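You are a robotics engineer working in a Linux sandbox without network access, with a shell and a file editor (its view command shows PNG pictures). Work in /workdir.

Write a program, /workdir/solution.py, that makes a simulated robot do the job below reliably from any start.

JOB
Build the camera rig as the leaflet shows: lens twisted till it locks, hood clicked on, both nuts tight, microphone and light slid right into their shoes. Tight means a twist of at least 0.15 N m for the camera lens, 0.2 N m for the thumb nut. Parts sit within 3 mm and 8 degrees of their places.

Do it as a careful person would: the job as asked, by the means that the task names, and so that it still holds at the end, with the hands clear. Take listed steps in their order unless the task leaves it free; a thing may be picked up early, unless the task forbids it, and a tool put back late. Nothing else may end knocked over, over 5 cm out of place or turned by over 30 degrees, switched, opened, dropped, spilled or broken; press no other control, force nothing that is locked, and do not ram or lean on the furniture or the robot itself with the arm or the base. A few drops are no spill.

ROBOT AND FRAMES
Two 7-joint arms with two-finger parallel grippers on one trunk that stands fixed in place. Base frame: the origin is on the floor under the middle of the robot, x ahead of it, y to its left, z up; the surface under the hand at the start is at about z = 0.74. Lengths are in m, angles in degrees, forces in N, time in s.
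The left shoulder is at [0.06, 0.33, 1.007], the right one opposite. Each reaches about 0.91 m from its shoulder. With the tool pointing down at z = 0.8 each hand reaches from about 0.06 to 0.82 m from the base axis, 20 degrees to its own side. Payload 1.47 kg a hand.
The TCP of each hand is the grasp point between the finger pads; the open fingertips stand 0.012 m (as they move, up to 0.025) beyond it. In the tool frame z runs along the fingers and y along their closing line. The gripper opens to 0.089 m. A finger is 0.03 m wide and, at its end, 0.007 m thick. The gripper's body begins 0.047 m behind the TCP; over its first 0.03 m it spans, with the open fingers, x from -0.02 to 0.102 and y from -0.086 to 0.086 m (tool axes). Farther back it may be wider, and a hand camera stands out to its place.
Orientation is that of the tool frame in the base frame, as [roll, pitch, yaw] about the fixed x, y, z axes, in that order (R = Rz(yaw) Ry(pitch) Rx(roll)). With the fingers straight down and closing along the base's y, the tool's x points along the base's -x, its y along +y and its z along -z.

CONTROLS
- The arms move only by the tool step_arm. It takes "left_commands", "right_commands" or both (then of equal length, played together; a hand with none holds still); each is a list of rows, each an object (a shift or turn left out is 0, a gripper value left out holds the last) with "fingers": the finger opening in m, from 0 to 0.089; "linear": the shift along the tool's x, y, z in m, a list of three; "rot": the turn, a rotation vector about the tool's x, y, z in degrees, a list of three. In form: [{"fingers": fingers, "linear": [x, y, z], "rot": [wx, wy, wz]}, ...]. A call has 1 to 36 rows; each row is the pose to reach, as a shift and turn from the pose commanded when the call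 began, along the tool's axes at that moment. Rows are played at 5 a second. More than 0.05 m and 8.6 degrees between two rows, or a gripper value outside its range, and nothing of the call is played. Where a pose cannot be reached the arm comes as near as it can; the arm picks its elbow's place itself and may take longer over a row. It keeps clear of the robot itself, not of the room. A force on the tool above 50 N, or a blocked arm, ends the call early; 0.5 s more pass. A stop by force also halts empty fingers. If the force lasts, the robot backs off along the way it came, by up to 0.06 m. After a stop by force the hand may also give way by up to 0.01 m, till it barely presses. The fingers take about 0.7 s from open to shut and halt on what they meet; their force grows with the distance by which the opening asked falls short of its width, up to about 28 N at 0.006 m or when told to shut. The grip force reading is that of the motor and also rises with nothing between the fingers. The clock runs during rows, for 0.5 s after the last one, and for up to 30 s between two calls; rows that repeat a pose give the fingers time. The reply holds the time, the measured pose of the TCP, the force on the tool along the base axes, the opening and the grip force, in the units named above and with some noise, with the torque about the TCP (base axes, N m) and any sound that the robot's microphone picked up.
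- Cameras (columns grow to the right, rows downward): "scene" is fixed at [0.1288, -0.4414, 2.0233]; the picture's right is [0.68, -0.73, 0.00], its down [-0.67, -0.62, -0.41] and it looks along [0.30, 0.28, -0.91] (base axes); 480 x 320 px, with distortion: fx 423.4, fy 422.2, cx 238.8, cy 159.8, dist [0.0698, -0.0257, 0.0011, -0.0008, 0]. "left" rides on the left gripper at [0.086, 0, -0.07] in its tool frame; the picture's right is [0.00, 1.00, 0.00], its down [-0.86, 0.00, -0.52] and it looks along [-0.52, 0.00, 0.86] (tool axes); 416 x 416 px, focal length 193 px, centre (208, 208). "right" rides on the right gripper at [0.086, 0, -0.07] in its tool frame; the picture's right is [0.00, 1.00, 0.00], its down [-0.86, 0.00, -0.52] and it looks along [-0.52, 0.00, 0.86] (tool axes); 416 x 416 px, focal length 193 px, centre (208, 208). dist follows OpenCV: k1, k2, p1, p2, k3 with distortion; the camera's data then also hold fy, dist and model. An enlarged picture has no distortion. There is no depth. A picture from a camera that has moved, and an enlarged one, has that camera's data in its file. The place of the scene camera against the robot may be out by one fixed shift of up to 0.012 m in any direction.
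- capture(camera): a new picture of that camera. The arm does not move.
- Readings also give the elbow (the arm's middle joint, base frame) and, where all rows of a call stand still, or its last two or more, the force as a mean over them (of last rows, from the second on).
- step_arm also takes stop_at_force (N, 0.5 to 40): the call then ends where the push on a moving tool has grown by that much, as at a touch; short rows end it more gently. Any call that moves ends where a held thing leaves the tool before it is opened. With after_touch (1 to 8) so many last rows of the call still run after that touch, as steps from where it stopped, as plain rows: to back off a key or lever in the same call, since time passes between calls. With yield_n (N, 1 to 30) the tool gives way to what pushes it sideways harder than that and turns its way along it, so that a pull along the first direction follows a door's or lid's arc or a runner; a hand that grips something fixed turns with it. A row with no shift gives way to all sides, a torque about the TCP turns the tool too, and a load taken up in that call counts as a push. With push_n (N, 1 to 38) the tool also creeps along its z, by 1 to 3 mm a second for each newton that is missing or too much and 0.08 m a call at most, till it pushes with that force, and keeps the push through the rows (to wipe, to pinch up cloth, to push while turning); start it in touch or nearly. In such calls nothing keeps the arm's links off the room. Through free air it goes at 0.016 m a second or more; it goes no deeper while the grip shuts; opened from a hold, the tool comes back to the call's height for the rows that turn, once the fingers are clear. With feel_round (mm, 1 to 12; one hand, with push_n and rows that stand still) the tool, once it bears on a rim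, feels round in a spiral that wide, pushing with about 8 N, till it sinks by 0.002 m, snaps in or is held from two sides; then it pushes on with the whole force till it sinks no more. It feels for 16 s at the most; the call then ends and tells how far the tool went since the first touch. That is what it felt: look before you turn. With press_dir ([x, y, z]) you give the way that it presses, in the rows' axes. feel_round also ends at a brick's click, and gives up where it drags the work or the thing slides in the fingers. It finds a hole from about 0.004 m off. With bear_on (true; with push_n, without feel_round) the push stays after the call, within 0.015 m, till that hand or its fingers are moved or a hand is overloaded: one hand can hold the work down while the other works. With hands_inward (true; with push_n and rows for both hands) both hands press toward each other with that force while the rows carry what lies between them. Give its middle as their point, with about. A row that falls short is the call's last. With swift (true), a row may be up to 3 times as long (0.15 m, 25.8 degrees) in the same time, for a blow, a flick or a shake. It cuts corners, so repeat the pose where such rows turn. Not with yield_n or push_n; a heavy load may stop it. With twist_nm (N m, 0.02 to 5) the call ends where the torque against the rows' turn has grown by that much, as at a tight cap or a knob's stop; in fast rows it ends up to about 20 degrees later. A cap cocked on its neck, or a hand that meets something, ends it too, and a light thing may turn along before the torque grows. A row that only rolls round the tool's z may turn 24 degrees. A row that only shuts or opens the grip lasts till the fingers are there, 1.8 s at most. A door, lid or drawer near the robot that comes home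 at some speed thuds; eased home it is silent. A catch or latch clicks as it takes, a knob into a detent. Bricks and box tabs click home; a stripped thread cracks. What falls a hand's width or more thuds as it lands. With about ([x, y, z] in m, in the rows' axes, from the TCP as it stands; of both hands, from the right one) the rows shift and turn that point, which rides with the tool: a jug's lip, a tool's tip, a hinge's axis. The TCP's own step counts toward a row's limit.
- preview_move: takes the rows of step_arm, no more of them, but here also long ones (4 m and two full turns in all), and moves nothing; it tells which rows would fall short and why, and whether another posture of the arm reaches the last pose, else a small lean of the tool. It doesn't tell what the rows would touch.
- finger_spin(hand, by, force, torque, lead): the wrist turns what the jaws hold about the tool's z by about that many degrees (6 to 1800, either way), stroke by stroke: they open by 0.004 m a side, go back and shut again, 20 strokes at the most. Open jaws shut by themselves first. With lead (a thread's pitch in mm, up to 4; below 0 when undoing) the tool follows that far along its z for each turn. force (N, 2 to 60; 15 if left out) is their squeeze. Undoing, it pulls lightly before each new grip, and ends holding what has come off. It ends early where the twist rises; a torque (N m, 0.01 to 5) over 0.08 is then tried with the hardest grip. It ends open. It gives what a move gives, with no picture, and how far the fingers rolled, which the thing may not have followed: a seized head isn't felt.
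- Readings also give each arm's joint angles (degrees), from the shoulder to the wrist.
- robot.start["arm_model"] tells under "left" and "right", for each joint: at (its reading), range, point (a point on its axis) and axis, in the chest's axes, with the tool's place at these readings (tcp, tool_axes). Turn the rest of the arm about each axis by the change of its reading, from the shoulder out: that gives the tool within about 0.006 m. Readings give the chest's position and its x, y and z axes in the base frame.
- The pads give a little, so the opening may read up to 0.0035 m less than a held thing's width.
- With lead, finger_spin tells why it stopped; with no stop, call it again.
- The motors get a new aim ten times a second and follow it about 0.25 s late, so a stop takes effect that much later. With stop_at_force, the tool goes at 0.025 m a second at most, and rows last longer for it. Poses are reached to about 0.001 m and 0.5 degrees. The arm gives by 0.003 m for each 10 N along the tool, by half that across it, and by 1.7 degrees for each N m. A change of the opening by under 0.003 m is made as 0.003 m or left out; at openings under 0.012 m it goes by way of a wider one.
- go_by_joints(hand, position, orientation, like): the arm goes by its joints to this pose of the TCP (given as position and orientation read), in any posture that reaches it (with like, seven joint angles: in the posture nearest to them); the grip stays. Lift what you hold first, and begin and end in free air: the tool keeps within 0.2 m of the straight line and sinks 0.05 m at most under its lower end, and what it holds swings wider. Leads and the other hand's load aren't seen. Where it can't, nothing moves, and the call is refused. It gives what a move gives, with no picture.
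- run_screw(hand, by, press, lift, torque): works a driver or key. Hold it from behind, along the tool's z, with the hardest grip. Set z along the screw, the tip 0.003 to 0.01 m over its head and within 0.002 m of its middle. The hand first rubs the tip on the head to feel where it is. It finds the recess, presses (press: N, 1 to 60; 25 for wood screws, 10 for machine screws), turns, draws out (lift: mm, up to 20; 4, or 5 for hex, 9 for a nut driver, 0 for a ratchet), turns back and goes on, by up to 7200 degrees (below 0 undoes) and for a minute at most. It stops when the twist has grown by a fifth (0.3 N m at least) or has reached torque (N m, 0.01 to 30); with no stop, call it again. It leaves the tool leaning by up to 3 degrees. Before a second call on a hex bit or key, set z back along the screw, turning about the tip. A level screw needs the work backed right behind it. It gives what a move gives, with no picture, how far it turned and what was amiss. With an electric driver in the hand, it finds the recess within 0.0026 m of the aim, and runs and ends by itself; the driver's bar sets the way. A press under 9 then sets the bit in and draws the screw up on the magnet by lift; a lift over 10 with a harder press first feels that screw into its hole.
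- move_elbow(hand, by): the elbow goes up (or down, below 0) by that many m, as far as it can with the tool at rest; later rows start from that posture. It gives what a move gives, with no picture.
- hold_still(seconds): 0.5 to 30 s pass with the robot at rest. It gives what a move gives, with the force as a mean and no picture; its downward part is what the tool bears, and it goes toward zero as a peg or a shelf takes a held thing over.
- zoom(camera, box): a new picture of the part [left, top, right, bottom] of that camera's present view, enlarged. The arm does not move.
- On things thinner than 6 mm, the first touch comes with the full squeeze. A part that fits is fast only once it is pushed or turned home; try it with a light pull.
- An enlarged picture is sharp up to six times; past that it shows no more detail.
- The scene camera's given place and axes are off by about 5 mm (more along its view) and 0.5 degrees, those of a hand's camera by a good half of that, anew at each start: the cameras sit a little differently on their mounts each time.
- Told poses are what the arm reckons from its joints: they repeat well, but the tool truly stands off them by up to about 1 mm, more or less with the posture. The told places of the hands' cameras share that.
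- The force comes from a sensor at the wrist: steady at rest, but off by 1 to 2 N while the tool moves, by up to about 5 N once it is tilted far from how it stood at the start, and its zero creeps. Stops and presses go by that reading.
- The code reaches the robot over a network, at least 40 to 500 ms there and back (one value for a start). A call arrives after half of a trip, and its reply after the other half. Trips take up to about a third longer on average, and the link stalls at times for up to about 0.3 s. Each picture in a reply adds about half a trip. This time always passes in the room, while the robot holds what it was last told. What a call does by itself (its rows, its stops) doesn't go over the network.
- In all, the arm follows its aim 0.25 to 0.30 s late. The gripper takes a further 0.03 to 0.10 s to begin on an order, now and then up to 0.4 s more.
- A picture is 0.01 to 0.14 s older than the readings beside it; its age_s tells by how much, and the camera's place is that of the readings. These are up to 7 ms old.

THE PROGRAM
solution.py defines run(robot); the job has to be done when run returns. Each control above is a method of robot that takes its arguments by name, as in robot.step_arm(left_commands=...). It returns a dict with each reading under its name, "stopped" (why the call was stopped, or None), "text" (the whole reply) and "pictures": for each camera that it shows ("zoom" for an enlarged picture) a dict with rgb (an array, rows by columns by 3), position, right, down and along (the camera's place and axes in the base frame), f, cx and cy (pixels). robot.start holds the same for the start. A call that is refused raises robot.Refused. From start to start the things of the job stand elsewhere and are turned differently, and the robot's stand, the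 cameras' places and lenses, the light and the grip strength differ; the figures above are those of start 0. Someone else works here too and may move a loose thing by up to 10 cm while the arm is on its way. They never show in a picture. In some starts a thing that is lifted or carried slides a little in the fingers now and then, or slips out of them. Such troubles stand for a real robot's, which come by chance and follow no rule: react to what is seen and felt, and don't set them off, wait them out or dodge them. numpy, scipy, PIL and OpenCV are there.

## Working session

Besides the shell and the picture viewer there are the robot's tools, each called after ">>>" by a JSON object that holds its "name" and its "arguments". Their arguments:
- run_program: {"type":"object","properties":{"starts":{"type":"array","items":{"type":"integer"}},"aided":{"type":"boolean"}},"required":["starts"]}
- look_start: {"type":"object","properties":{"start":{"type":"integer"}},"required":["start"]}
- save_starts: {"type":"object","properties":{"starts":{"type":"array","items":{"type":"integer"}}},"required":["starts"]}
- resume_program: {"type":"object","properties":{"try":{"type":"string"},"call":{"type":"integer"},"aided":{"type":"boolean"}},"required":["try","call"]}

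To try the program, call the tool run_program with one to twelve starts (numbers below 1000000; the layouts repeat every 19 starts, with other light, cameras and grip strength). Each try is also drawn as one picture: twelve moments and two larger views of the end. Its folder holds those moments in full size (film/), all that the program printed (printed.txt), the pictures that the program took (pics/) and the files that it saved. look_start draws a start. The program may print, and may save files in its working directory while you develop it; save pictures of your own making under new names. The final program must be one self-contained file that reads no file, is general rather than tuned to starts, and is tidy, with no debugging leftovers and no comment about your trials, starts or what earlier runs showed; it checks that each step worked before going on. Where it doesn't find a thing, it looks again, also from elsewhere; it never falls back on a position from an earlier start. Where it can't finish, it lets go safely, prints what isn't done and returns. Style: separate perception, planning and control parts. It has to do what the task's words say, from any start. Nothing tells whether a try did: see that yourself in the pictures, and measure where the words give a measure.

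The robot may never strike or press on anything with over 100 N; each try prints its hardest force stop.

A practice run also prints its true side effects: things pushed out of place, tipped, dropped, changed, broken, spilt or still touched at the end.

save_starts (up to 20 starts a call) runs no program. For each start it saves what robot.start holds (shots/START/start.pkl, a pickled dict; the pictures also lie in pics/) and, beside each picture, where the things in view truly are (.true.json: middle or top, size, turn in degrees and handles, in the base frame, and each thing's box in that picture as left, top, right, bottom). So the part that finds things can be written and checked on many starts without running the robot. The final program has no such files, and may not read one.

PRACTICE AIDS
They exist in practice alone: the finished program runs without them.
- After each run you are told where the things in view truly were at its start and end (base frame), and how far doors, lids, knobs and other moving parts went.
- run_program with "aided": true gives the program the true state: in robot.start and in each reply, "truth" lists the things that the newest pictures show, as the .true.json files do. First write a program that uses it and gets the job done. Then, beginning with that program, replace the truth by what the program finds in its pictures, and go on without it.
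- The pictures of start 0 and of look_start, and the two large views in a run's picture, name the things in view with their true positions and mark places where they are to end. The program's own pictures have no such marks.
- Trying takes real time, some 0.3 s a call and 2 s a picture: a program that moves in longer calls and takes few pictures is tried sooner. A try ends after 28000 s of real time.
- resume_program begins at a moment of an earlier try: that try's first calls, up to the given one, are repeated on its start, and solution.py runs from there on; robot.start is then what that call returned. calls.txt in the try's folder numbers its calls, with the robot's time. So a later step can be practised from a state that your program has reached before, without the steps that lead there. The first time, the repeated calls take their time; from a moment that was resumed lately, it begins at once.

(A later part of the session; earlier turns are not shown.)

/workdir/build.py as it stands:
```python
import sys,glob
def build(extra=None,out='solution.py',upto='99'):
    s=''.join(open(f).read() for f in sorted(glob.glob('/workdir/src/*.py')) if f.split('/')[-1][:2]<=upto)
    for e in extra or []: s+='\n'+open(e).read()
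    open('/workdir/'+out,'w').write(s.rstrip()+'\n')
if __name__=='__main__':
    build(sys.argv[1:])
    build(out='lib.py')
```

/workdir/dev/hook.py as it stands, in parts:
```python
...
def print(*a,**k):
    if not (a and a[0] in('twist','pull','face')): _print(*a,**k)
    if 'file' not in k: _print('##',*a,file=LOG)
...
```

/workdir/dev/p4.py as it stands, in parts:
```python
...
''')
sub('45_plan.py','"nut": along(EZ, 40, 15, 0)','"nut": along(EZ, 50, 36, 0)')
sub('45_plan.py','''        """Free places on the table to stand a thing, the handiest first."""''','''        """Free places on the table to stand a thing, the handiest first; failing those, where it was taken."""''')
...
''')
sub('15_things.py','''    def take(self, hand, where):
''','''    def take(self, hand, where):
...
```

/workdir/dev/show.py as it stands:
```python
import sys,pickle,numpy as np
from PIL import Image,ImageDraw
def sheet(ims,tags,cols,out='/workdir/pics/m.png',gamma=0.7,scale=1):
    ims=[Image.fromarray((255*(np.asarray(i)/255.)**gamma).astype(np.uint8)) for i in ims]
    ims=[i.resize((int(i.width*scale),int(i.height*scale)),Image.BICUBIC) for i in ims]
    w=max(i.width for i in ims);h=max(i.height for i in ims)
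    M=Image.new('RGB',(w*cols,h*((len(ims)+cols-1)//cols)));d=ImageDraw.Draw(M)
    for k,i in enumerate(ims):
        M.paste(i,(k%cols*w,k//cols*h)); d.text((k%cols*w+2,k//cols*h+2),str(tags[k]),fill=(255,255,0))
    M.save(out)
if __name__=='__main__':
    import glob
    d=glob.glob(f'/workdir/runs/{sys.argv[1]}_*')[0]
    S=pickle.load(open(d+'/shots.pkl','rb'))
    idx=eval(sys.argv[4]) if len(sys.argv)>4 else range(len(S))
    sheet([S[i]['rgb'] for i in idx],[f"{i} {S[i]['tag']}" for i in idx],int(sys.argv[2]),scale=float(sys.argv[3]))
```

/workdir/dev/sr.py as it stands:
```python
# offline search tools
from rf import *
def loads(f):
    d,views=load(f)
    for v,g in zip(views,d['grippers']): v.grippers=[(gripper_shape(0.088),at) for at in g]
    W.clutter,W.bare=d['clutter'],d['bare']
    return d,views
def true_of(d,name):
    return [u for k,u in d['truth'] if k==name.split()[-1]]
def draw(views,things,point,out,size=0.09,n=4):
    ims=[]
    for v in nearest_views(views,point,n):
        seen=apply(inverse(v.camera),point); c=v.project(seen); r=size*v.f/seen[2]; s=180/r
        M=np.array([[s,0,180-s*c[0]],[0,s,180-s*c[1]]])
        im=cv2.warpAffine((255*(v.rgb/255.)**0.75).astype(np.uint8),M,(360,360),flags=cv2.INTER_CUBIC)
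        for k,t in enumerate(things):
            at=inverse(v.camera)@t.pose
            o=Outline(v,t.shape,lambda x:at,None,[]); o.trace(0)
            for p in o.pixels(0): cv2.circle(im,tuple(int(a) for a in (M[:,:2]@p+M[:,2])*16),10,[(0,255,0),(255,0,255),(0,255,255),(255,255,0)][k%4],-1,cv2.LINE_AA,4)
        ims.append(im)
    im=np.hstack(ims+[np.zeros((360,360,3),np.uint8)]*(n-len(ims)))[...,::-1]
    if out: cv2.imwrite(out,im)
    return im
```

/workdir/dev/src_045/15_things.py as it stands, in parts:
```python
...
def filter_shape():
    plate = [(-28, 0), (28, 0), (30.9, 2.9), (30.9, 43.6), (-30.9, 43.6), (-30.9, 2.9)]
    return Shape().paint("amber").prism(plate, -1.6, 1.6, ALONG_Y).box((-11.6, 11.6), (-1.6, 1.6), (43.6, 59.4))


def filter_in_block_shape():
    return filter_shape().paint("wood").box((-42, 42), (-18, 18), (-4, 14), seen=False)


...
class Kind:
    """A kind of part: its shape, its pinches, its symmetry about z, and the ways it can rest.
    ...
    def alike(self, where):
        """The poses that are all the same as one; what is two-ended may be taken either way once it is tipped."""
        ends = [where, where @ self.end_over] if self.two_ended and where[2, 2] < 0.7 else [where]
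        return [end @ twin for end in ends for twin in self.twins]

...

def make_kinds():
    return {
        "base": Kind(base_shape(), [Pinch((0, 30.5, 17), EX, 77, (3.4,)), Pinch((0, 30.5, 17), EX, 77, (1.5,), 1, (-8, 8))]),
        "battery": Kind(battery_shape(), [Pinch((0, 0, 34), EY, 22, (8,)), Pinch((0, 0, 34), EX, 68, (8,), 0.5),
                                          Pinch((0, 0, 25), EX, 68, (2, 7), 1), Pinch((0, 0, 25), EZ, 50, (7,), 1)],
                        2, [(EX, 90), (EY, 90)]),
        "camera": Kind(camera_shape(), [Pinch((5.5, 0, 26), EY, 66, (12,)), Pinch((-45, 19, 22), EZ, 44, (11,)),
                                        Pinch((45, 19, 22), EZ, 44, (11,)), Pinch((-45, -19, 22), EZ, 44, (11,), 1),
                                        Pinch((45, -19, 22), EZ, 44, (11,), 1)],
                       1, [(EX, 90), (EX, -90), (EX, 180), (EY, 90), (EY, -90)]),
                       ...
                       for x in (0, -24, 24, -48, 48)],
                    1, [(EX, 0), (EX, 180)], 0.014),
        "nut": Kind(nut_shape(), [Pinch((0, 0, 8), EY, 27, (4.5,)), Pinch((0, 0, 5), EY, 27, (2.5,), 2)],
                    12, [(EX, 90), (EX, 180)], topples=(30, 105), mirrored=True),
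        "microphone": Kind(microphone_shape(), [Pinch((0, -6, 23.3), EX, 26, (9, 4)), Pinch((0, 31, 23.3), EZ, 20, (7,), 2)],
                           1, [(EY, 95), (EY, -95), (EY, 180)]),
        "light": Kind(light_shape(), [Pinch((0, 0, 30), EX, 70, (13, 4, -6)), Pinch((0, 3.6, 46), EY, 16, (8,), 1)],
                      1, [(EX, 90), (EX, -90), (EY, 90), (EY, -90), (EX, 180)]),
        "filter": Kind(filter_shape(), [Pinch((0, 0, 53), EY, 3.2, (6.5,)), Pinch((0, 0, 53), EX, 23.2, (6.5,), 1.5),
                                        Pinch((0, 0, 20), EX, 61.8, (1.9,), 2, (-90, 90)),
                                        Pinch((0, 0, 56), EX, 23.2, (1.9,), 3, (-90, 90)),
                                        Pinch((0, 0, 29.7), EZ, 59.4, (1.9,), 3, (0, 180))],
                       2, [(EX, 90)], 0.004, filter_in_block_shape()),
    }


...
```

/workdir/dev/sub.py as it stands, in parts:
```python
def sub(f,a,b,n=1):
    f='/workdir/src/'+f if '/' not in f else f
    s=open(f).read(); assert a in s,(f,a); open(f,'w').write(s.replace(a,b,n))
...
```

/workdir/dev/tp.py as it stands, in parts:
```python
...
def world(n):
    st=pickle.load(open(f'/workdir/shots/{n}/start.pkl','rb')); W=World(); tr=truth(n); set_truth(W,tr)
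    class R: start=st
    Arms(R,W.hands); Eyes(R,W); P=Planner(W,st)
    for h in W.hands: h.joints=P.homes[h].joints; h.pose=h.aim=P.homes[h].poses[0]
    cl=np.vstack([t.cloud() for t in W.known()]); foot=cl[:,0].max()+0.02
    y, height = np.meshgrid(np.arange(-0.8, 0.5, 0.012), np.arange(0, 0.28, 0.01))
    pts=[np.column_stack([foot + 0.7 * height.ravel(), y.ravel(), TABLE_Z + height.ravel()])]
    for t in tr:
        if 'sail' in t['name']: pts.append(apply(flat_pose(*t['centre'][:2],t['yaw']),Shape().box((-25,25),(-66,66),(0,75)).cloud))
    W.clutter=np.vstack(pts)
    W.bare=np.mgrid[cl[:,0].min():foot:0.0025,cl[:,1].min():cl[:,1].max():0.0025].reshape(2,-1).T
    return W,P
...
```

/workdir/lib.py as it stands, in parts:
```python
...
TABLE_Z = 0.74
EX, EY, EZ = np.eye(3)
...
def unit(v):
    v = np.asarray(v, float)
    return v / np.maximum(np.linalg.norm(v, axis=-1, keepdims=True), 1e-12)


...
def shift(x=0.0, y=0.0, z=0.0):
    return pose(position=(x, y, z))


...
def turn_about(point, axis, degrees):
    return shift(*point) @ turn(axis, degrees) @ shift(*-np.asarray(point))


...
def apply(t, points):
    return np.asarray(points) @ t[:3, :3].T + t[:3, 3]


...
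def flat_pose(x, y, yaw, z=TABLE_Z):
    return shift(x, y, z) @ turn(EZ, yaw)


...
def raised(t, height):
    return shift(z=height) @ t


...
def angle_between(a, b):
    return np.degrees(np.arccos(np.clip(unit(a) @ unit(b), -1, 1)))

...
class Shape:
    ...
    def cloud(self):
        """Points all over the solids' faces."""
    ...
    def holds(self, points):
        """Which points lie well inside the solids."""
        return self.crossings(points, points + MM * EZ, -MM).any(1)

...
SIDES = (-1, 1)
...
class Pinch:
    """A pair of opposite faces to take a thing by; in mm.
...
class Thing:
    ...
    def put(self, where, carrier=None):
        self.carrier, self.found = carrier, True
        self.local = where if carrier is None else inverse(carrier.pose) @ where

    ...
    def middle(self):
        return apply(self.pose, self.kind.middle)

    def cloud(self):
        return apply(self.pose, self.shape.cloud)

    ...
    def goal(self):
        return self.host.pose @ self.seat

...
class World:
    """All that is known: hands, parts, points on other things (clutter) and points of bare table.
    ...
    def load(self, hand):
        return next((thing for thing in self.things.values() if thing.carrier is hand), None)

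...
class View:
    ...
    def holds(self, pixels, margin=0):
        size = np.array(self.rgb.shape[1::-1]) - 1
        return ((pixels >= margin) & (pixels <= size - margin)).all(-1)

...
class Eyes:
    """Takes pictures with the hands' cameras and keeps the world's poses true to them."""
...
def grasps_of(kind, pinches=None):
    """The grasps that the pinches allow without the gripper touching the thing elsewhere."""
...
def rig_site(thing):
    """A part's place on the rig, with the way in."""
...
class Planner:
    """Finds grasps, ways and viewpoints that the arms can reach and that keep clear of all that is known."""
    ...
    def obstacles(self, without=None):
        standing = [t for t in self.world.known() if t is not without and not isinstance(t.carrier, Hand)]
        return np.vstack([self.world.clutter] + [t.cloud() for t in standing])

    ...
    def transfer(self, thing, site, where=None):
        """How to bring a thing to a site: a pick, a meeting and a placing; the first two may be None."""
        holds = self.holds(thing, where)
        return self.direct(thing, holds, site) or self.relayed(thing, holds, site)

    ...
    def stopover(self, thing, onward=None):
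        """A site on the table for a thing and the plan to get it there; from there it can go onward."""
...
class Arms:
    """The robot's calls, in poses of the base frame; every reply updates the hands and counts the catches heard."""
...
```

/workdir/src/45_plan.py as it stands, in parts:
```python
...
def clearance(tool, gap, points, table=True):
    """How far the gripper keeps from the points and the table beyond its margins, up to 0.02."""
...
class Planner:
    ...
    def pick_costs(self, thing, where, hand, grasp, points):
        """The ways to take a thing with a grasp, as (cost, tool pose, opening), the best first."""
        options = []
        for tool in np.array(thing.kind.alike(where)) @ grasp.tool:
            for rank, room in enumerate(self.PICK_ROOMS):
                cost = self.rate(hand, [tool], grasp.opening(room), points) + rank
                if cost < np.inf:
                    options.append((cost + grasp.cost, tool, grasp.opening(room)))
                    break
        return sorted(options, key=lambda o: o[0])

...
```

```bash
cd /workdir && for d in runs/03[5-9]_* runs/04[0-7]_*; do [ -f $d/log.txt ] || continue; grep -B2 "slipped" $d/log.txt | grep -v "^--" | awk -v d=$(basename $d) '/DROP/{dr=1} /slipped/{ if(!dr) print d, "|", prev, "|", $0; dr=0} {prev=$0}' | cut -c1-190; done; grep -l "slipped" runs/048*/printed.txt; grep -n "left the tool" runs/048_start103/calls.txt | head
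```

```text
037_start7 | 59 t113 lined_up>carry>glide    r [ 603.6 -120.8  845.6] F[ 0.2  0.  -0.3] g0.0 stopped in row 7 (right hand): the held thing left the tool  | ## battery: it slipped
038_start5 | 101 t208 lined_up>carry>glide    r [ 698.4 -124.8  925.2] F[-0.1 -0.9 -0.4] g0.0 stopped in row 23 (right hand): the held thing left the tool ['heard: thud'] | ## camera: it sli
038_start7 | 56 t108 bring>pick>glide    r [ 522.  -116.7  818.7] F[ 0.3 -0.2 -0.3] g0.0 stopped in row 5 (right hand): the held thing left the tool  | ## battery: it slipped
039_start11 | 59 t97 lined_up>carry>glide    r [ 752.  -353.6  844.3] F[-0.4  0.5  0.1] g0.0 stopped in row 9 (right hand): the held thing left the tool  | ## battery: it slipped
039_start11 | 454 t1042 bring>pick>glide    r [626.2  12.5 800.3] F[ 0.1 -0.3 -0.4] g0.0 stopped in row 5 (right hand): the held thing left the tool  | ## right nut: it slipped
039_start12 | 59 t97 lined_up>carry>glide    r [ 460.5 -259.3  864.3] F[-0.1 -0.1  0. ] g0.0 stopped in row 5 (right hand): the held thing left the tool  | ## battery: it slipped
039_start2 | 75 t133 bring>pick>glide    l [ 477.4 -160.1  819.5] F[-0.1  0.4  0.1] g0.0 stopped in row 5 (left hand): the held thing left the tool  | ## battery: it slipped
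039_start2 | 380 t733 lined_up>carry>glide    l [554.8 152.5 849.3] F[-0.2  0.1  0.3] g0.0 stopped in row 5 (left hand): the held thing left the tool  | ## left nut: it slipped
039_start4 | 453 t1244 lined_up>carry>glide    r [ 617.  -333.2  930.4] F[-0.6 -1.   0.7] g0.0 stopped in row 6 (right hand): the held thing left the tool  | ## filter: it slipped
039_start6 | 350 t785 set_down>carry>glide    l [466.9 -90.7 817.1] F[-0.63  0.9   0.07] g0.0 stopped in row 9 (left hand): the held thing left the tool  | ## lens: it slipped
042_start20 | 59 t116 carry>gl>glide    r [549.1 -99.  834.3] F[0.7 0.4 0.1] g0.0 stopped in row 5 (right hand): the held thing left the tool  | ## battery: it slipped
042_start20 | 362 t730 back_off>gl>glide    r [603.5  -1.4 939.4] F[0.3 0.4 0. ] g48.4   | ## left nut: it slipped
042_start22 | 226 t495 back_off>gl>glide    l [ 463.7 -123.7  816.7] F[-0.7  0.5 -2.8] g79.9   | ## hood: it slipped
042_start24 | 253 t485 back_off>gl>glide    r [540.4 -78.9 823.2] F[ 0.1 -0.5  0.2] g78.4   | ## hood: it slipped
042_start24 | 300 t578 carry>gl>glide    l [ 515.  -253.9  817.8] F[-0.45  0.34 -0.18] g0.0   | ## hood: the hood slipped out of the fingers
042_start26 | 114 t206 back_off>gl>glide    l [622.8 -59.6 888.9] F[ 0.3  0.  -0.6] g65.6   | ## camera: it slipped
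042_start26 | 310 t629 back_off>gl>glide    l [ 477.5 -124.2  840.8] F[ 0.2 -0.2 -0.3] g79.9   | ## hood: it slipped
042_start27 | 520 t1303 back_off>gl>glide    r [ 590.2 -143.8  936.2] F[ 0.3 -0.5  0. ] g88.3   | ## light: it slipped
042_start30 | 59 t128 carry>gl>glide    r [ 709.9 -223.4  849.3] F[ 0.18  0.5  -0.12] g0.0 stopped in row 24 (right hand): the held thing left the tool  | ## battery: it slipped
043_start37 | 274 t575 carry>gl>glide    l [659.8  66.  947.9] F[0.2 0.  0.5] g0.0 stopped in row 14 (left hand): the held thing left the tool ['heard: thud'] | ## left grip: it slipped
043_start37 | 438 t1050 carry>gl>glide    r [581.4 117.6 882.2] F[ 0.1 -0.6 -0.3] g0.0 stopped in row 6 (right hand): the held thing left the tool  | ## right nut: it slipped
045_start46 | 59 t138 lined_up>carry>glide    r [ 654.1 -107.7  890.8] F[-0.2  0.3  0.7] g0.0 stopped in row 26 (right hand): the held thing left the tool  | ## battery: it slipped
045_start50 | 342 t722 lined_up>carry>glide    l [577.9 202.3 845.2] F[-0.1 -0.1  0.5] g0.0 stopped in row 6 (left hand): the held thing left the tool  | ## left nut: it slipped
046_start48 | 103 t205 lined_up>carry>glide    l [601.2  -8.7 862. ] F[-0.11 -0.11 -0.74] g0.0 stopped in row 19 (left hand): the held thing left the tool  | ## camera: it slipped
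046_start54 | 302 t645 lined_up>carry>glide    r [612.  -93.8 938.6] F[-0.7 -0.7  0.9] g0.0 stopped in row 17 (right hand): the held thing left the tool  | ## left grip: it slipped
046_start55 | 151 t321 lined_up>carry>glide    l [ 495.2 -132.9  810.6] F[0.2 0.2 0.4] g0.0 stopped in row 10 (left hand): the held thing left the tool  | ## lens: it slipped
046_start55 | 538 t1406 bring>pick>glide    r [ 644.  -307.3  845.2] F[ 0.3 -0.3 -0.3] g0.0 stopped in row 5 (right hand): the held thing left the tool  | ## filter: it slipped
runs/048_start103/printed.txt
```

```bash
cd /workdir && cat dev/ds.py dev/se.py; sed -n 1,200p dev/hook.py | grep -n "state\|pickle" | head -20; ls runs/047_start60 runs/047_start60/fit | tail -30
```

```text
import sys,pickle,glob,time
sys.path.insert(0,'/workdir'); sys.path.insert(0,'/workdir/dev')
from lib import *
from show import sheet
np.set_printoptions(precision=4,suppress=True,linewidth=200)
NAMES={'rig base':'base','video camera':'camera','battery pack':'battery','top bar':'bar','wooden grip':'grip','shotgun microphone':'microphone','video light':'light','amber filter':'filter','camera lens':'lens','lens hood':'hood','thumb nut':'nut'}
def set_truth(W,truth):
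    used=set()
    for t in truth:
        k=NAMES.get(t['name'])
        if not k: continue
        n=k if k in W.things else ('left '+k if 'left '+k not in used else 'right '+k)
        used.add(n)
        P=flat_pose(t['centre'][0],t['centre'][1],t['yaw'],t['foot_top_z'][0])
        m=W.things[n].kind.middle
        W.things[n].put(P@shift(-m[0],-m[1]))
def dataset(d):
    S=pickle.load(open(f'/workdir/runs/{d}/shots.pkl','rb'))
    W=World(); V=[]
    for s in S:
        h=W.hands[s['hand']=='right']
        v=View(s,h,[(gripper_shape(s['gaps'][k]),s['tools'][k]) for k in ('left','right')]); v.tag=s['tag']; v.q=s['q']
        h.mount=inverse(s['tools'][h.name])@v.told
        V.append(v)
    T=World(); set_truth(T,S[0]['start_truth'])
    return W,V,T
SETS=[d.split('/')[-1] for d in sorted(glob.glob('/workdir/runs/020_*'))]
from sr import *
np.set_printoptions(precision=0)
M=[]; _v=Chart.verify
def v(self,*a):
    r=_v(self,*a); M.append('%.2f'%r[0]); return r
Chart.verify=v
def go(f):
    d,views=loads(f); t=W.things[d['thing']]; t.last_seen=t.middle(); t0=time.time(); M.clear()
    c=Chart(views,W.known()); E.search(c,[t],0.2)
    u=min(true_of(d,t.name)[-4:] or [dict(centre=[0,0,0],tilt=0)],key=lambda u:np.linalg.norm(u['centre']-t.middle()))
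    print(f[14:-11].replace('/fit',''),t.name,*M,'err%s tilt %.0f/%s'%((t.middle()-u['centre'])*1000,angle_between(t.pose[:3,2],EZ),u.get('tilt')),'fitted'*t.fitted,'%.0fs'%(time.time()-t0),flush=True); return d,views,c,t
if __name__=='__main__':
    for a in sys.argv[1:]:
        for f in sorted(glob.glob('/workdir/runs/%s_search.pkl'%a.replace(':','*/fit/'))): go(f)
3:import time, pickle, traceback, sys, os
71:        pickle.dump(dict(name=name,thing=thing.name,views=[(cv2.imencode('.png',v.rgb)[1],v.told,v.f,v.centre,v.hand.name) for v in views],
95:        pickle.dump(dict(name='search',thing=things[0].name if things else 'base',views=[(cv2.imencode('.png',v.rgb)[1],v.told,v.f,v.centre,v.hand.name) for v in chart.views],grippers=[[(at) for _,at in v.grippers] for v in chart.views],
110:    pickle.dump(dict(name='review',thing=(W.lost()+[W.base])[0].name,views=[(cv2.imencode('.png',v.rgb)[1],v.told,v.f,v.centre,v.hand.name) for v in views],grippers=[[(at) for _,at in v.grippers] for v in views],
131:    pickle.dump(st,open('state%02d.pkl'%k,'wb')); log('STATE',k,'call',SPY.n)
141:    st=pickle.loads(RESUME) if RESUME else None
521_locate.pkl
523_locate.pkl
529_locate_held.pkl
533_locate_held.pkl
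539_locate_held.pkl
547_locate_held.pkl
547_locate_rig.pkl
551_locate_held.pkl
551_locate_rig.pkl
576_locate_rig.pkl
576_locate_seated.pkl
582_locate.pkl
584_locate.pkl
588_locate_held.pkl
604_review.pkl
604_search.pkl
607_locate.pkl
609_locate.pkl
613_locate_held.pkl
619_locate_held.pkl
619_locate_rig.pkl
623_locate_held.pkl
623_locate_rig.pkl
639_locate_rig.pkl
639_locate_seated.pkl
644_locate.pkl
646_locate.pkl
650_locate_held.pkl
665_review.pkl
665_search.pkl
```

```bash
cd /workdir && cat dev/sr.py && sed -n 120,175p dev/hook.py && cat src/36_eyes.py src/34_find.py
```

```text
# offline search tools
from rf import *
def loads(f):
    d,views=load(f)
    for v,g in zip(views,d['grippers']): v.grippers=[(gripper_shape(0.088),at) for at in g]
    W.clutter,W.bare=d['clutter'],d['bare']
    return d,views
def true_of(d,name):
    return [u for k,u in d['truth'] if k==name.split()[-1]]
def draw(views,things,point,out,size=0.09,n=4):
    ims=[]
    for v in nearest_views(views,point,n):
        seen=apply(inverse(v.camera),point); c=v.project(seen); r=size*v.f/seen[2]; s=180/r
        M=np.array([[s,0,180-s*c[0]],[0,s,180-s*c[1]]])
        im=cv2.warpAffine((255*(v.rgb/255.)**0.75).astype(np.uint8),M,(360,360),flags=cv2.INTER_CUBIC)
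        for k,t in enumerate(things):
            at=inverse(v.camera)@t.pose
            o=Outline(v,t.shape,lambda x:at,None,[]); o.trace(0)
            for p in o.pixels(0): cv2.circle(im,tuple(int(a) for a in (M[:,:2]@p+M[:,2])*16),10,[(0,255,0),(255,0,255),(0,255,255),(255,255,0)][k%4],-1,cv2.LINE_AA,4)
        ims.append(im)
    im=np.hstack(ims+[np.zeros((360,360,3),np.uint8)]*(n-len(ims)))[...,::-1]
    if out: cv2.imwrite(out,im)
    return im
Planner.transfer=tr
_lw=Planner.low_ways
def lw(self,hand,target):
    n=0
    for w in _lw(self,hand,target):
        n+=1; log('       low way',[round(p[2,3]*1000) for p in [hand.aim]+w],'turn %.0f'%difference(hand.aim,target)[1]); yield w
    log('       NO LOW WAY after',n)
Planner.low_ways=lw
def dump(b,k):
    W=b.world
    st=dict(k=k,n=SPY.n,clutter=W.clutter,bare=W.bare,hands=[(h.aim,h.mount,h.flaw) for h in W.hands],things={n:(getattr(t.carrier,'name',None),t.local,t.found,t.width) for n,t in W.things.items()},start={a:SPY.start[a] for a in('arm_model','chest position','pictures')})
    pickle.dump(st,open('state%02d.pkl'%k,'wb')); log('STATE',k,'call',SPY.n)
def restore(b,st):
    W=b.world; W.clutter,W.bare=st['clutter'],st['bare']
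    for h,v in zip(W.hands,st['hands']): h.aim,h.mount,h.flaw=v
    for n,(c,l,f,w) in st['things'].items():
        t=W.things[n]; t.carrier=W.things.get(c) or {h.name:h for h in W.hands}.get(c); t.local,t.found,t.width=l,f,w
        if t.fitted: t.local=t.seat; t.done=True
    b.way_made=st['k']>3
def run(robot):
    global SPY
    st=pickle.loads(RESUME) if RESUME else None
    SPY=Spy(robot,st['n'] if st else 0)
    if st: SPY.start={**robot.start,**st['start']}
    b=Builder(SPY); SPY.W=b.world; b.TRIES=TRIES
    t0=time.time()
    try:
        if st: restore(b,st)
        else: b.survey(); b.base_site=b.planner.base_site(); b.world.lost() and print('lost',[t.name for t in b.world.lost()])
        order=['place_base','battery','camera','make_way']+[t.name for t,_ in b.leaflet[2:]]; seen=set()
        while step:=b.next_step() or b.inspect():
            k=order.index(step[1].__name__ if step[0] is b.world.base else step[0].name)
            if k not in seen: seen.add(k); dump(b,k)
            if k>=UPTO: break
            b.work(*step)
        else:
            dump(b,14); b.leave(); print('BUILT')
        if 'extra' in globals(): extra(b)
    except Trouble as e: print('GAVE UP',e); b.leave()
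    except Exception: print('CRASH',traceback.format_exc()[-600:])
    print('real %.0f cpu %.0f'%(time.time()-t0,time.process_time()))


class Eyes:
    """Takes pictures with the hands' cameras and keeps the world's poses true to them."""

    SEEN = 0.5
    NEAR = (2.5, 1.8, 1.2, 0.8)

    def __init__(self, robot, world):
        self.robot, self.world = robot, world
        for hand in world.hands:
            picture = robot.start["pictures"][hand.name]
            hand.mount = inverse(hand.pose) @ camera_pose(picture)
            hand.tint = np.median(np.asarray(picture["rgb"])[-30:-5, 130:-130], (0, 1)) + 8

    def look(self, hand, points=None):
        """A view from a hand: all of its picture, or an enlarged part that holds the points."""
        if points is None:
            picture = self.robot.capture(camera=hand.name)["pictures"][hand.name]
        else:
            wide = self.robot.start["pictures"][hand.name]
            size = len(wide["rgb"])
            seen = apply(inverse(hand.pose @ hand.mount), points)
            pixels = np.clip(seen[:, :2] / np.maximum(seen[:, 2:], 0.02) * wide["f"] + size / 2, 0, size)
            side = int(np.clip(1.15 * np.ptp(pixels, axis=0).max() + 16, 70, size))
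            left, top = (int(v) for v in np.clip((pixels.min(0) + pixels.max(0) - side) / 2, 0, size - side))
            picture = self.robot.zoom(camera=hand.name, box=[left, top, left + side, top + side])["pictures"]["zoom"]
        hand.pose = camera_pose(picture) @ inverse(hand.mount)
        return View(picture, hand, [(gripper_shape(round(h.gap, 3)), h.pose) for h in self.world.hands])

    def fit(self, views, freedom, reaches=NEAR, align=False):
        """Fits a thing together with what is fitted to it."""
        rigid = [Freedom.seated(t) for t in self.world.riders(freedom.thing)]
        return fit_things(views, [freedom, *rigid], reaches, self.world.known(), align=align)

    def track(self, views, thing, freedom, play, span, degrees, doubt=0.08):
        """Fits a thing where it should be and at the likeliest poses round that; gives the support.

        Another pose has to fit better by the doubt to be believed.
        """
        here, things = thing.pose, [thing] + self.world.riders(thing)
        hits = self.fit(views, freedom(thing, play))[None]
        best, where = support(hits), thing.pose
        needed = best + doubt
        for enough in (0.98, 0.9):
            if needed > enough:
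                break
            thing.put(where, thing.carrier)
            moves = likely_moves(views, things, self.world.known(), *freedom(thing, play).moves(span, degrees), 5)
            for start in moves @ where:
                if np.abs(apply(start, thing.kind.cloud) - apply(where, thing.kind.cloud)).max() > 1.5 * MM:
                    thing.put(start, thing.carrier)
                    self.fit(views, freedom(thing, 2.0))
                    found = support(self.fit(views, freedom(thing, 1.0))[None], len(hits))
                    if found > needed:
                        needed, best, where = found, found, thing.pose
        thing.put(where if best > self.SEEN else here, thing.carrier)
        return best

    def locate(self, views, thing):
        """Measures a thing on the table near its known pose, either way round; tells whether it is there."""
        ways, standing = [], np.abs(thing.pose[2, :3]).argmax()
        reversible = thing.kind.fold == 1 or thing.kind.fold == 2 and standing < 2
        for span, degrees in ((14, 12), (6, 4))[:1 + reversible]:
            found = self.track(views, thing, Freedom.resting, 3.0, span, degrees)
            ways.append((found + likeness(views, thing, self.world.known()), found, thing.pose))
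            thing.put(turn_about(thing.middle(), thing.pose[:3, standing], 180) @ thing.pose)
        _, found, where = max(ways, key=lambda way: way[0])
        thing.put(where)
        return found > self.SEEN

    def locate_held(self, views, thing):
        """Measures how a thing lies in the fingers, where it may have slid or swung; tells whether it shows."""
        doubt = 0.2 if len(views) == 1 else 0.08
        found = self.track(views, thing, Freedom.held, 0.7, 14, 30, doubt)
        if found < 0.62:
            found = self.track(views, thing, Freedom.held, 0.7, 40, 24, max(0.2, 0.65 - found))
        return found > self.SEEN or self.track(views, thing, Freedom.askew, 3.0, 6, 8, doubt) > self.SEEN + 0.1

    def locate_rig(self, views):
        """Measures the base with all that is fitted to it, and aligns the views on it; tells whether it shows."""
        base = self.world.base
        base.put(flat_pose(*base.pose[:2, 3], yaw_of(base.pose)))
        seen = self.track(views, base, Freedom.resting, 1.5, 12, 5) > self.SEEN
        if seen:
            for view in views[1:]:
                view.doubt = 2.0
            self.fit(views, Freedom.resting(base, 1.5), (5, 3.5) + self.NEAR, align=True)
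        return seen

    def locate_seated(self, views, part):
        """Measures a part at its seat or on its way in; tells whether it shows there."""
        return self.track(views, part, Freedom.seated, 1.5, 24, 8) > self.SEEN

    def review(self, views):
        """Notes which things, of those that some views should show well, are no longer where they were left."""
        base = self.world.base
        near = nearest_views(views, base.middle(), 4)
        if base.known and len(near) > 1 and not self.locate_rig(near):
            base.lose()
        for thing in self.world.movable():
            near, here = nearest_views(views, thing.middle(), 3), thing.pose
            if len(near) < 2:
                continue
            hits = self.fit(near, (Freedom.seated if thing.fitted else Freedom.resting)(thing, 1.5), (2.5, 2))[None]
            shifted = thing.fitted and not thing.is_home()
            thing.put(here, thing.carrier)
            if len(hits) > 60 and (shifted or support(hits) < 0.45):
                thing.lose()

    def calibrate(self, views):
        """Fits how the cameras truly sit on the hands, from views of the base; tells whether they agree."""
        for reaches in ((13, 10, 7, 4, 3), (4,) + self.NEAR):
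            hits = fit_things(views, [Freedom.resting(self.world.base, 5)], reaches, calibrate={v.hand for v in views})
        return support(hits[None]) > 0.68

    def search(self, chart, things, least, rests=None):
        """Finds lost things in a chart, the large ones first; those that show with too little merit stay lost.

        A thing that has been seen before may also lie on others near that place, or at its seat. One that
        looks the same from both ends is taken to have turned the shorter way.
        """
        for thing in sorted(things, key=lambda t: -t.kind.radius):
            kind, others = thing.kind, self.world.known()
            found = [chart.verify(thing, others, chart.guesses(kind, kind.rests[:rests]))]
            if found[0][0] < 0.6 and thing.last_seen is not None:
                found.append(chart.verify(thing, others, chart.guesses(kind, kind.leanings, thing.last_seen), True))
                if thing.host in others:
                    found.append(chart.verify(thing, others, [(0.8, thing.goal() @ shift(*s * thing.entry))
                                                              for s in (0, 0.5, 1, 1.4)]))
            merit, where = max(found, key=lambda f: f[0])
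            if merit > least:
                if kind.mirrored and where[:3, 2] @ (thing.pose[:3, 2] + 0.5 * EZ) < 0:
                    where = where @ kind.end_over
                thing.put(where)
                if thing.host in others and thing.has_entered():
                    thing.put(where, thing.host)
            elif merit and thing.last_seen is None:
                thing.last_seen = apply(where, kind.middle)


# ======================================================================================
# Perception: finding things on the table
# ======================================================================================

def nearest_views(views, point, count):
    """The views that show a point largest."""
    seeing = []
    for view in views:
        seen = apply(inverse(view.camera), point)
        if view.holds(view.project(seen), 12) and view.open_pixels[tuple(view.project(seen)[::-1].astype(int))]:
            seeing.append((np.linalg.norm(seen) / view.f, view))
    return [view for _, view in sorted(seeing, key=lambda s: s[0])[:count]]


class Chart:
    """The space over the table in cells, coloured from several views.

    Layer 0 tells whether some view sees the table or a known thing through the cell, the others how many
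    views see each paint that the known things don't explain.
    """

    CELL, STOREY, STOREYS = 2.5 * MM, 5 * MM, 36
    CORNER, SIZE = np.array([0.12, -0.76]), (400, 520)

    def __init__(self, views, known=()):
        self.views, pictures = views, []
        for view in views:
            explained = view.explained(known)
            layers = [np.maximum(view.paints[0], explained), *(view.paints[1:] * (1 - 0.7 * explained)), 1]
            pictures.append([np.uint8(255 * layer * view.open_pixels) for layer in layers])
        self.cells = np.zeros((len(LAYERS), self.STOREYS, *self.SIZE), np.uint8)
        for k in range(self.STOREYS):
            plane = self.CELL * EY, self.CELL * EX, np.array([*self.CORNER, TABLE_Z + k * self.STOREY])
            total = np.zeros((len(LAYERS) + 1, *self.SIZE), np.uint16)
            for view, layers in zip(views, pictures):
                warped = np.array([cv2.warpPerspective(layer, view.homography(plane), self.SIZE[::-1],
                                                       flags=cv2.INTER_LINEAR | cv2.WARP_INVERSE_MAP) for layer in layers])
                total += warped
                np.maximum(self.cells[0, k], warped[0], out=self.cells[0, k])
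            self.cells[1:, k] = np.float32(255) * total[1:-1] / np.maximum(total[-1], 300)

    def cells_of(self, points):
        return tuple(np.clip(np.round((points[:, :2] - self.CORNER) / self.CELL), 0, np.array(self.SIZE) - 1).astype(int).T)

    def room(self, parts):
        """Points on everything but the parts, and points of the table's top that nothing else takes up.

        What lies beyond the farthest part counts as a bank that rises from there.
        """
        clouds = np.vstack([part.cloud() for part in parts])
        own = np.zeros(self.SIZE, bool)
        own[self.cells_of(clouds)] = True
        own = ndimage.distance_transform_edt(~own) * self.CELL
        foot = clouds[:, 0].max() + 0.02
        bare = ndimage.binary_opening(self.cells[0, 0] > 128, iterations=3)
        bare[int((foot - self.CORNER[0]) / self.CELL):] = False
        patches = ndimage.label(bare)[0]
        outline = cv2.convexHull(np.argwhere(patches == np.bincount(patches[bare]).argmax())[:, ::-1].astype(np.int32))
        top = ndimage.binary_erosion(cv2.fillConvexPoly(np.zeros(self.SIZE, np.uint8), outline, 1), iterations=3)
        foreign = ndimage.binary_opening(top & (self.cells[0, 0] < 128) & (own > 0.012), iterations=3)
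        solid = (self.cells[0] < 128) & ndimage.binary_dilation(foreign, iterations=6) & (own > 0.008)
        solid = np.logical_and.accumulate(solid | (np.arange(self.STOREYS) < 6)[:, None, None]) & solid
        k, i, j = np.nonzero((solid & ~ndimage.binary_erosion(solid))[:, ::2, ::2])
        clutter = np.column_stack([self.CORNER + 2 * self.CELL * np.column_stack([i, j]), TABLE_Z + k * self.STOREY])
        y, height = np.meshgrid(np.arange(-0.8, 0.5, 0.012), np.arange(0, 0.28, 0.01))
        bank = np.column_stack([foot + 0.7 * height.ravel(), y.ravel(), TABLE_Z + height.ravel()])
        free = top & (bare | (own < 0.012)) & ~ndimage.binary_dilation(foreign, iterations=6)
        return np.vstack([clutter, bank]), self.CORNER + self.CELL * np.argwhere(ndimage.binary_erosion(free, iterations=2))

    @staticmethod
    def stencil(kind, rest):
        """Points in a resting thing that show its paints from above, and points round it (paint 0)."""
        shape, dice = kind.shape_at(rest), np.random.default_rng(0)
        n = int(kind.radius / (2 * MM)) + 6
        xy = np.stack(np.meshgrid(*[np.arange(-n, n + 1) * 2 * MM] * 2, indexing="ij"), -1)
        feet = np.column_stack([xy.reshape(-1, 2) + apply(rest, kind.middle)[:2], np.full(xy.size // 2, -MM)])
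        tops = 0.2 * shape.crossings(apply(inverse(rest), feet), apply(inverse(rest), feet + 0.2 * EZ))
        top = tops.max(1).reshape(xy.shape[:2])
        paint = np.array([LAYERS.index(p) for p in shape.paints])[tops.argmax(1)].reshape(top.shape)
        low = 0.9 if len(set(kind.shape.paints)) > 1 else 0.1 if shape is kind.shape else 0.5
        away, nearest = ndimage.distance_transform_edt(top == 0, return_indices=True)
        groups = [(0, (away >= 2.5) & (away <= 4), 0.85 * top[tuple(nearest)])]
        for p in np.unique(paint[top > 0]):
            area = (top > 0) & (paint == p)
            core = ndimage.binary_erosion(area)
            groups.append((p, core if core.sum() > 0.3 * area.sum() else area, dice.uniform(low, 0.95, top.shape) * top))
        rows = []
        for p, area, z in groups:
            count = 40 if p == 0 else int(np.clip(5 * area.sum() ** 0.4, 4, 60))
            rows.append(dice.permutation(np.column_stack([xy[area], z[area], np.full(area.sum(), p)]))[:count])
        return np.vstack(rows)

    def matches(self, kind, rest, count, near=None):
        """The places where a thing lying that way fits the colours best, as (score, pose).

        They are sought all over the table's top, or else at all heights near a point.
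        """
        stencil, edge = self.stencil(kind, rest), 52
        storeys = np.clip(np.round(stencil[:, 2] / self.STOREY), 0, self.STOREYS - 1).astype(int)
        paints, low, high, stride, lifts = stencil[:, 3].astype(int), np.array((edge, edge)), np.array(self.SIZE) - edge, 1, 1
        if near is not None:
            low, high = np.clip(np.ravel(self.cells_of(near[None])) + [[-40], [40]], (low, low + 2), (high - 2, high))
            stride, lifts = 2, min(self.STOREYS - storeys.max(), 24)
        upright = abs(rest[2, 2]) > 0.99
        period = 180 if kind.fold == 2 and upright else 360
        turns = 1 if kind.round and upright else int(max(36, kind.radius / (1.6 * MM)) * period / 360 / stride)
        found = []
        for yaw in np.arange(turns) * period / turns:
            steps = np.clip(np.round(stencil[:, :2] @ turn(EZ, yaw)[:2, :2].T / self.CELL), -edge, edge).astype(int)
            sums = np.zeros((2, lifts, *-((low - high) // stride)), np.uint16)
            for paint, k, (i, j), (m, n) in zip(paints, storeys, low + steps, high + steps):
                sums[min(paint, 1)] += self.cells[paint, k:k + lifts, i:m:stride, j:n:stride]
            score = sums[0].astype(np.float32) * sums[1] / (255 ** 2 * np.sum(paints == 0) * np.sum(paints > 0))
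            for _ in range(count):
                k, i, j = np.unravel_index(score.argmax(), score.shape)
                place = (*self.CORNER + (low + stride * np.array((i, j))) * self.CELL, TABLE_Z + k * self.STOREY)
                found.append((score.max(), np.array(place), yaw))
                score[:, max(i - 10, 0):i + 11, max(j - 10, 0):j + 11] = 0
        best = []
        for score, place, yaw in sorted(found, key=lambda f: -f[0]):
            if all(np.linalg.norm(place - b[1]) > 0.02 or abs(wrap(yaw - b[2], period)) > 50 for b in best):
                best.append((score, place, yaw))
                if len(best) == count:
                    break
        centring = shift(*-apply(rest, kind.middle)[:2]) @ rest
        return [(score, shift(*place) @ turn(EZ, yaw) @ centring) for score, place, yaw in best]

    def guesses(self, kind, rests, near=None):
        return [(score * (1 if rest is kind.rests[0] else 0.9), where) for rest in rests
                for score, where in self.matches(kind, rest, 14 if near is None else 3, near)]

    def verify(self, thing, others, guesses, rough=False):
        """The guess at a thing's pose, apart from the others, that its edges and paints bear out best; with its merit."""
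        def fits_in(where):
            cloud = apply(where, thing.kind.cloud[::5])
            return (cloud[:, 2].min() > TABLE_Z - 0.005
                    and sum(other.shape.holds(apply(inverse(other.pose), cloud)).mean() for other in others) < 0.12)

        trial, best = Thing(thing.name, thing.kind), (0.0, None)
        for score, where in itertools.islice((g for g in sorted(guesses, key=lambda g: -g[0]) if fits_in(g[1])), 30):
            trial.put(where)
            views = nearest_views(self.views, trial.middle(), 4)
            if views and score > max(best[0], 0.2):
                if rough:
                    fit_things(views, [Freedom.propped(trial, 10)], (9, 7, 5, 4), others)
                hits = fit_things(views, [Freedom.resting(trial, 5)], (7, 5, 3, 2, 2)[2 * rough:], others)[trial]
                if fits_in(trial.pose):
                    best = max(best, (score * support(hits) * likeness(views, trial, others), trial.pose), key=lambda b: b[0])
        return best
```

```bash
cd /workdir && cat dev/st.py; cat > dev/fd.py <<'E'
# offline: which fallen filters can be taken
from ds import *
from scipy.optimize import linprog
def state(run,k):
    st=pickle.load(open(glob.glob(f'/workdir/runs/{run}/state{k:02d}.pkl')[0],'rb'))
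    n=int(run.split('start')[1])%19
    s0=pickle.load(open(f'/workdir/shots/{n}/start.pkl','rb')); W=World()
    class R: start=s0
    Arms(R,W.hands); Eyes(R,W); P=Planner(W,s0)
    W.clutter,W.bare=st['clutter'],st['bare']
    for nm,(c,l,f,w) in st['things'].items():
        t=W.things[nm]; t.carrier=W.things.get(c); t.local,t.found,t.width=l,f,w
        if t.fitted: t.local=t.seat; t.done=True
    for h in W.hands: h.joints=P.homes[h].joints; h.pose=h.aim=P.homes[h].poses[0]
    return W,P
def settle(t,where,pts):
    cl=apply(where,t.kind.cloud); c=apply(where,t.kind.middle); tree=cKDTree(cl[:,:2])
    under=pts[(tree.query(pts[:,:2])[0]<0.002)]
    if len(under) and under[:,2].max()>TABLE_Z+0.025: return None
    Q=np.vstack([under,np.column_stack([cl[:,:2],np.full(len(cl),TABLE_Z)])])
    A=np.column_stack([Q[:,:2]-c[:2],np.ones(len(Q))]); r=linprog([0,0,1],A_ub=-A,b_ub=-(Q[:,2]-TABLE_Z),bounds=[(None,None)]*3)
    a,b,h=r.x; n=unit([-a,-b,1]); ang=angle_between(n,EZ)
    if ang>40: return None
    return raised(turn_about(c,np.cross(EZ,n),ang)@where if ang>0.1 else where,h),ang
def cases(run,count,seed):
    W,P=state(run,13); f=W.things['filter']; rng=np.random.default_rng(seed)
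    W.clutter=np.vstack([W.clutter,f.cloud()[f.cloud()[:,2]<TABLE_Z+0.02]]); a,b=f.middle(),apply(f.goal(),f.kind.middle); f.last_seen=a
    pts=P.obstacles(f); pts=pts[np.linalg.norm((pts-a)[:,:2],axis=1)<0.3]; k=0
    while k<count:
        p=a+(b-a)*rng.uniform(0,0.8)**1.5+rng.normal(0,0.025,3)
        rest=f.kind.rests[1]; r=settle(f,flat_pose(*p[:2],rng.uniform(0,360))@shift(*-apply(rest,f.kind.middle)[:2])@rest,pts)
        if r: f.put(r[0]); k+=1; yield W,P,f,r[1]
if __name__=='__main__':
    n=ok=0
    for run in sys.argv[2:]:
        out=[]
        for W,P,f,ang in cases(run,int(sys.argv[1]),1):
            t0=time.time(); h=P.holds(f); r='D' if h and P.transfer(f,rig_site(f)) else 'S' if h and P.stopover(f) else 'h' if h else '-'
            out.append('%s%.0f'%(r,ang)); n+=1; ok+=r in'DS'
        print(run,*out,flush=True)
    print(ok,n)
E
python3 build.py; cd dev; time python3 fd.py 12 047_start60 047_start64 046_start42 046_start48 046_start54
```

```text
import sys,glob,pickle,time
sys.path.insert(0,'/workdir')
from build import build; build(out='lib.py')
from lib import *
np.set_printoptions(precision=1,suppress=True,linewidth=200)
def state(run,k,things=None):
    d=glob.glob(f'/workdir/runs/{run}*')[0]
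    st=pickle.load(open(f'{d}/state{k:02d}.pkl','rb')); W=World()
    W.clutter,W.bare=st['clutter'],st['bare']
    P=Planner(W,st['start'])
    for h,v in zip(W.hands,st['hands']):
        h.aim,h.mount,h.flaw=v; h.joints=P.homes[h].joints; h.pose=h.aim=P.homes[h].poses[0]; h.gap=0.088
    for n,(c,l,f,w) in (things or st['things']).items():
        t=W.things[n]; t.carrier=W.things.get(c) or {h.name:h for h in W.hands}.get(c); t.local,t.found,t.width=l,f,w
        if t.fitted: t.local=t.seat
    return W,P
def desc(r): return 'NONE' if not r else '>'.join('%s%.0f'%(x.hand.name[0],angle_between(x.poses[-1][:3,2],-EZ)) for x in (r[0],r[2]) if x)
047_start60 -22 -16 -18 S24 -0 -20 -0 -22 -17 -20 D2 -23
047_start64 -12 -24 -0 D2 D2 -29 D2 -23 D2 D2 D23 D2
046_start42 S1 -17 -23 S1 D1 D18 S21 D2 -0 S2 D0 D1
046_start48 -21 -22 -16 D1 -0 S16 -18 -21 -18 S24 D1 D1
046_start54 -23 -19 D13 -22 h19 S16 S2 S18 S17 h20 -17 -21
28 60
real	0m52.519s
user	0m50.457s
sys	0m2.133s
```

```bash
cd /workdir && cat > dev/fd2.py <<'E'
from fd import *
import lib
A=[s*a for s in SIDES for a in range(45,136,15)]; B=[a+b for a in (0,180) for b in range(-45,46,15)]
base=[Pinch((0, 0, 53), EY, 3.2, (6.5,)), Pinch((0, 0, 53), EX, 23.2, (6.5,), 1.5)]
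V={'a':base+[Pinch((0,0,20),EX,61.8,(1.9,),2,A),Pinch((0,0,56),EX,23.2,(1.9,),3,A),Pinch((0,0,29.7),EZ,59.4,(1.9,),3,B)],
   'b':base+[Pinch((0,0,z),EX,61.8,(4,1.9,0),2,A) for z in (10,22,36)]+[Pinch((0,0,56),EX,23.2,(4,1.9,0),3,A),Pinch((0,0,29.7),EZ,59.4,(4,1.9,0),3,B)]
      +[Pinch((x,0,21.8),EZ,43.6,(4,1.9,0),3,B) for x in (-29,29)]}
_m=lib.make_kinds
def mk():
    k=_m(); k['filter'].pinches=V[sys.argv[1]]; return k
lib.make_kinds=mk
n=ok=0
for run in sys.argv[3:]:
    out=[]
    for W,P,f,ang in cases(run,int(sys.argv[2]),1):
        t0=time.time(); h=P.holds(f); r='D' if h and P.transfer(f,rig_site(f)) else 'S' if h and P.stopover(f) else 'h' if h else '-'
        out.append('%s%.0f'%(r,ang)); n+=1; ok+=r in'DS'
    print(sys.argv[1],run,*out,flush=True)
print(sys.argv[1],ok,n,len(grasps_of(f.kind)))
E
cd dev; R="047_start60 047_start64 046_start42 046_start48 046_start54"; (time python3 fd2.py a 12 $R) > /tmp/a.txt 2>&1 & (time python3 fd2.py b 12 $R) > /tmp/b.txt 2>&1; wait; cat /tmp/a.txt /tmp/b.txt
```

```text
a 047_start60 h22 D16 S18 D24 -0 D20 -0 S22 D17 -20 D2 D23
a 047_start64 h12 D24 -0 D2 D2 D29 D2 -23 D2 D2 D23 D2
a 046_start42 S1 -17 h23 S1 D1 D18 D21 D2 -0 S2 D0 D1
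a 046_start48 h21 D22 S16 D1 -0 S16 S18 D21 S18 D24 D1 D1
a 046_start54 D23 -19 D13 D22 h19 S16 S2 S18 S17 D20 D17 h21
a 45 60 112

real	2m40.054s
user	2m35.575s
sys	0m3.724s
b 047_start60 S22 D16 S18 D24 D0 D20 S0 S22 D17 D20 D2 D23
b 047_start64 D12 D24 D0 D2 D2 D29 D2 S23 D2 D2 D23 D2
b 046_start42 D1 D17 D23 S1 D1 D18 D21 D2 -0 D2 D0 D1
b 046_start48 D21 D22 S16 D1 h0 D16 D18 D21 D18 D24 D1 D1
b 046_start54 D23 S19 D13 D22 D19 S16 D2 S18 D17 D20 D17 D21
b 58 60 524

real	9m5.624s
user	8m52.537s
sys	0m11.791s
```

```bash
cd /workdir && cp -r src dev/src_048 && cat dev/sub.py && cd dev && python3 - <<'E'
from sub import *
sub('15_things.py','''        "filter": Kind(filter_shape(), [Pinch((0, 0, 53), EY, 3.2, (6.5,)), Pinch((0, 0, 53), EX, 23.2, (6.5,), 1.5),
                                        Pinch((0, 0, 20), EX, 61.8, (1.9,), 2, (-90, 90)),
                                        Pinch((0, 0, 56), EX, 23.2, (1.9,), 3, (-90, 90)),
                                        Pinch((0, 0, 29.7), EZ, 59.4, (1.9,), 3, (0, 180))],
                       2, [(EX, 90)], 0.004, filter_in_block_shape()),
''','''        "filter": Kind(filter_shape(), filter_pinches(), 2, [(EX, 90)], 0.004, filter_in_block_shape()),
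''')
sub('15_things.py','''def make_kinds():
''','''def filter_pinches():
    """By its tab; where it lies on its face, flat or aslant, by two opposite edges."""
    pinches = [Pinch((0, 0, 53), EY, 3.2, (6.5,)), Pinch((0, 0, 53), EX, 23.2, (6.5,), 1.5)]
    for x, z, axis, width, cost in [(0, 21, EX, 61.8, 2), (0, 10, EX, 61.8, 3), (0, 36, EX, 61.8, 3), (0, 56, EX, 23.2, 3),
                                    (0, 29.7, EZ, 59.4, 3), (-29, 21.8, EZ, 43.6, 4), (29, 21.8, EZ, 43.6, 4)]:
        angles = [90 * axis[0] + face + slant for face in (0, -180) for slant in range(-30, 31, 15)]
        pinches.append(Pinch((x, 0, z), axis, width, (4, 1.9, 0.3), cost, angles))
    return pinches


def make_kinds():
''')
sub('45_plan.py','''        for tool in np.array(thing.kind.alike(where)) @ grasp.tool:
            for rank, room in enumerate(self.PICK_ROOMS):
''','''        for tool in np.array(thing.kind.alike(where)) @ grasp.tool:
            shuts_over_table = clearance(tool, grasp.width, points[:0]) > -0.0025
            for rank, room in enumerate(self.PICK_ROOMS if shuts_over_table else ()):
''')
E
cd .. && python3 build.py && cd dev && (time python3 fd.py 12 047_start60 047_start64 046_start42) > /tmp/a.txt 2>&1 & cd /workdir/dev; sleep 2; (time python3 fd.py 12 046_start48 046_start54 046_start55) > /tmp/b.txt 2>&1; wait; cat /tmp/a.txt /tmp/b.txt
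```

```text
def sub(f,a,b,n=1):
    f='/workdir/src/'+f if '/' not in f else f
    s=open(f).read(); assert a in s,(f,a); open(f,'w').write(s.replace(a,b,n))
def between(f,a,b,new):
    f='/workdir/src/'+f; s=open(f).read(); i=s.index(a); j=s.index(b,i) if b else len(s); open(f,'w').write(s[:i]+new+s[j:])
047_start60 S22 D16 h18 D24 D0 D20 S0 S22 D17 D20 D2 D23
047_start64 D12 D24 D0 D2 D2 D29 D2 S23 D2 D2 D23 D2
046_start42 D1 D17 D23 S1 D1 D18 D21 D2 -0 D2 D0 D1
34 36

real	2m22.200s
user	2m20.652s
sys	0m0.926s
046_start48 S21 D22 h16 D1 -0 D16 D18 D21 D18 D24 D1 D1
046_start54 D23 S19 D13 D22 D19 S16 D2 S18 D17 D20 D17 D21
046_start55 S23 D25 S6 S2 D17 D21 D23 D20 D25 S2 D2 D20
34 36

real	2m19.415s
user	2m17.044s
sys	0m1.652s
```

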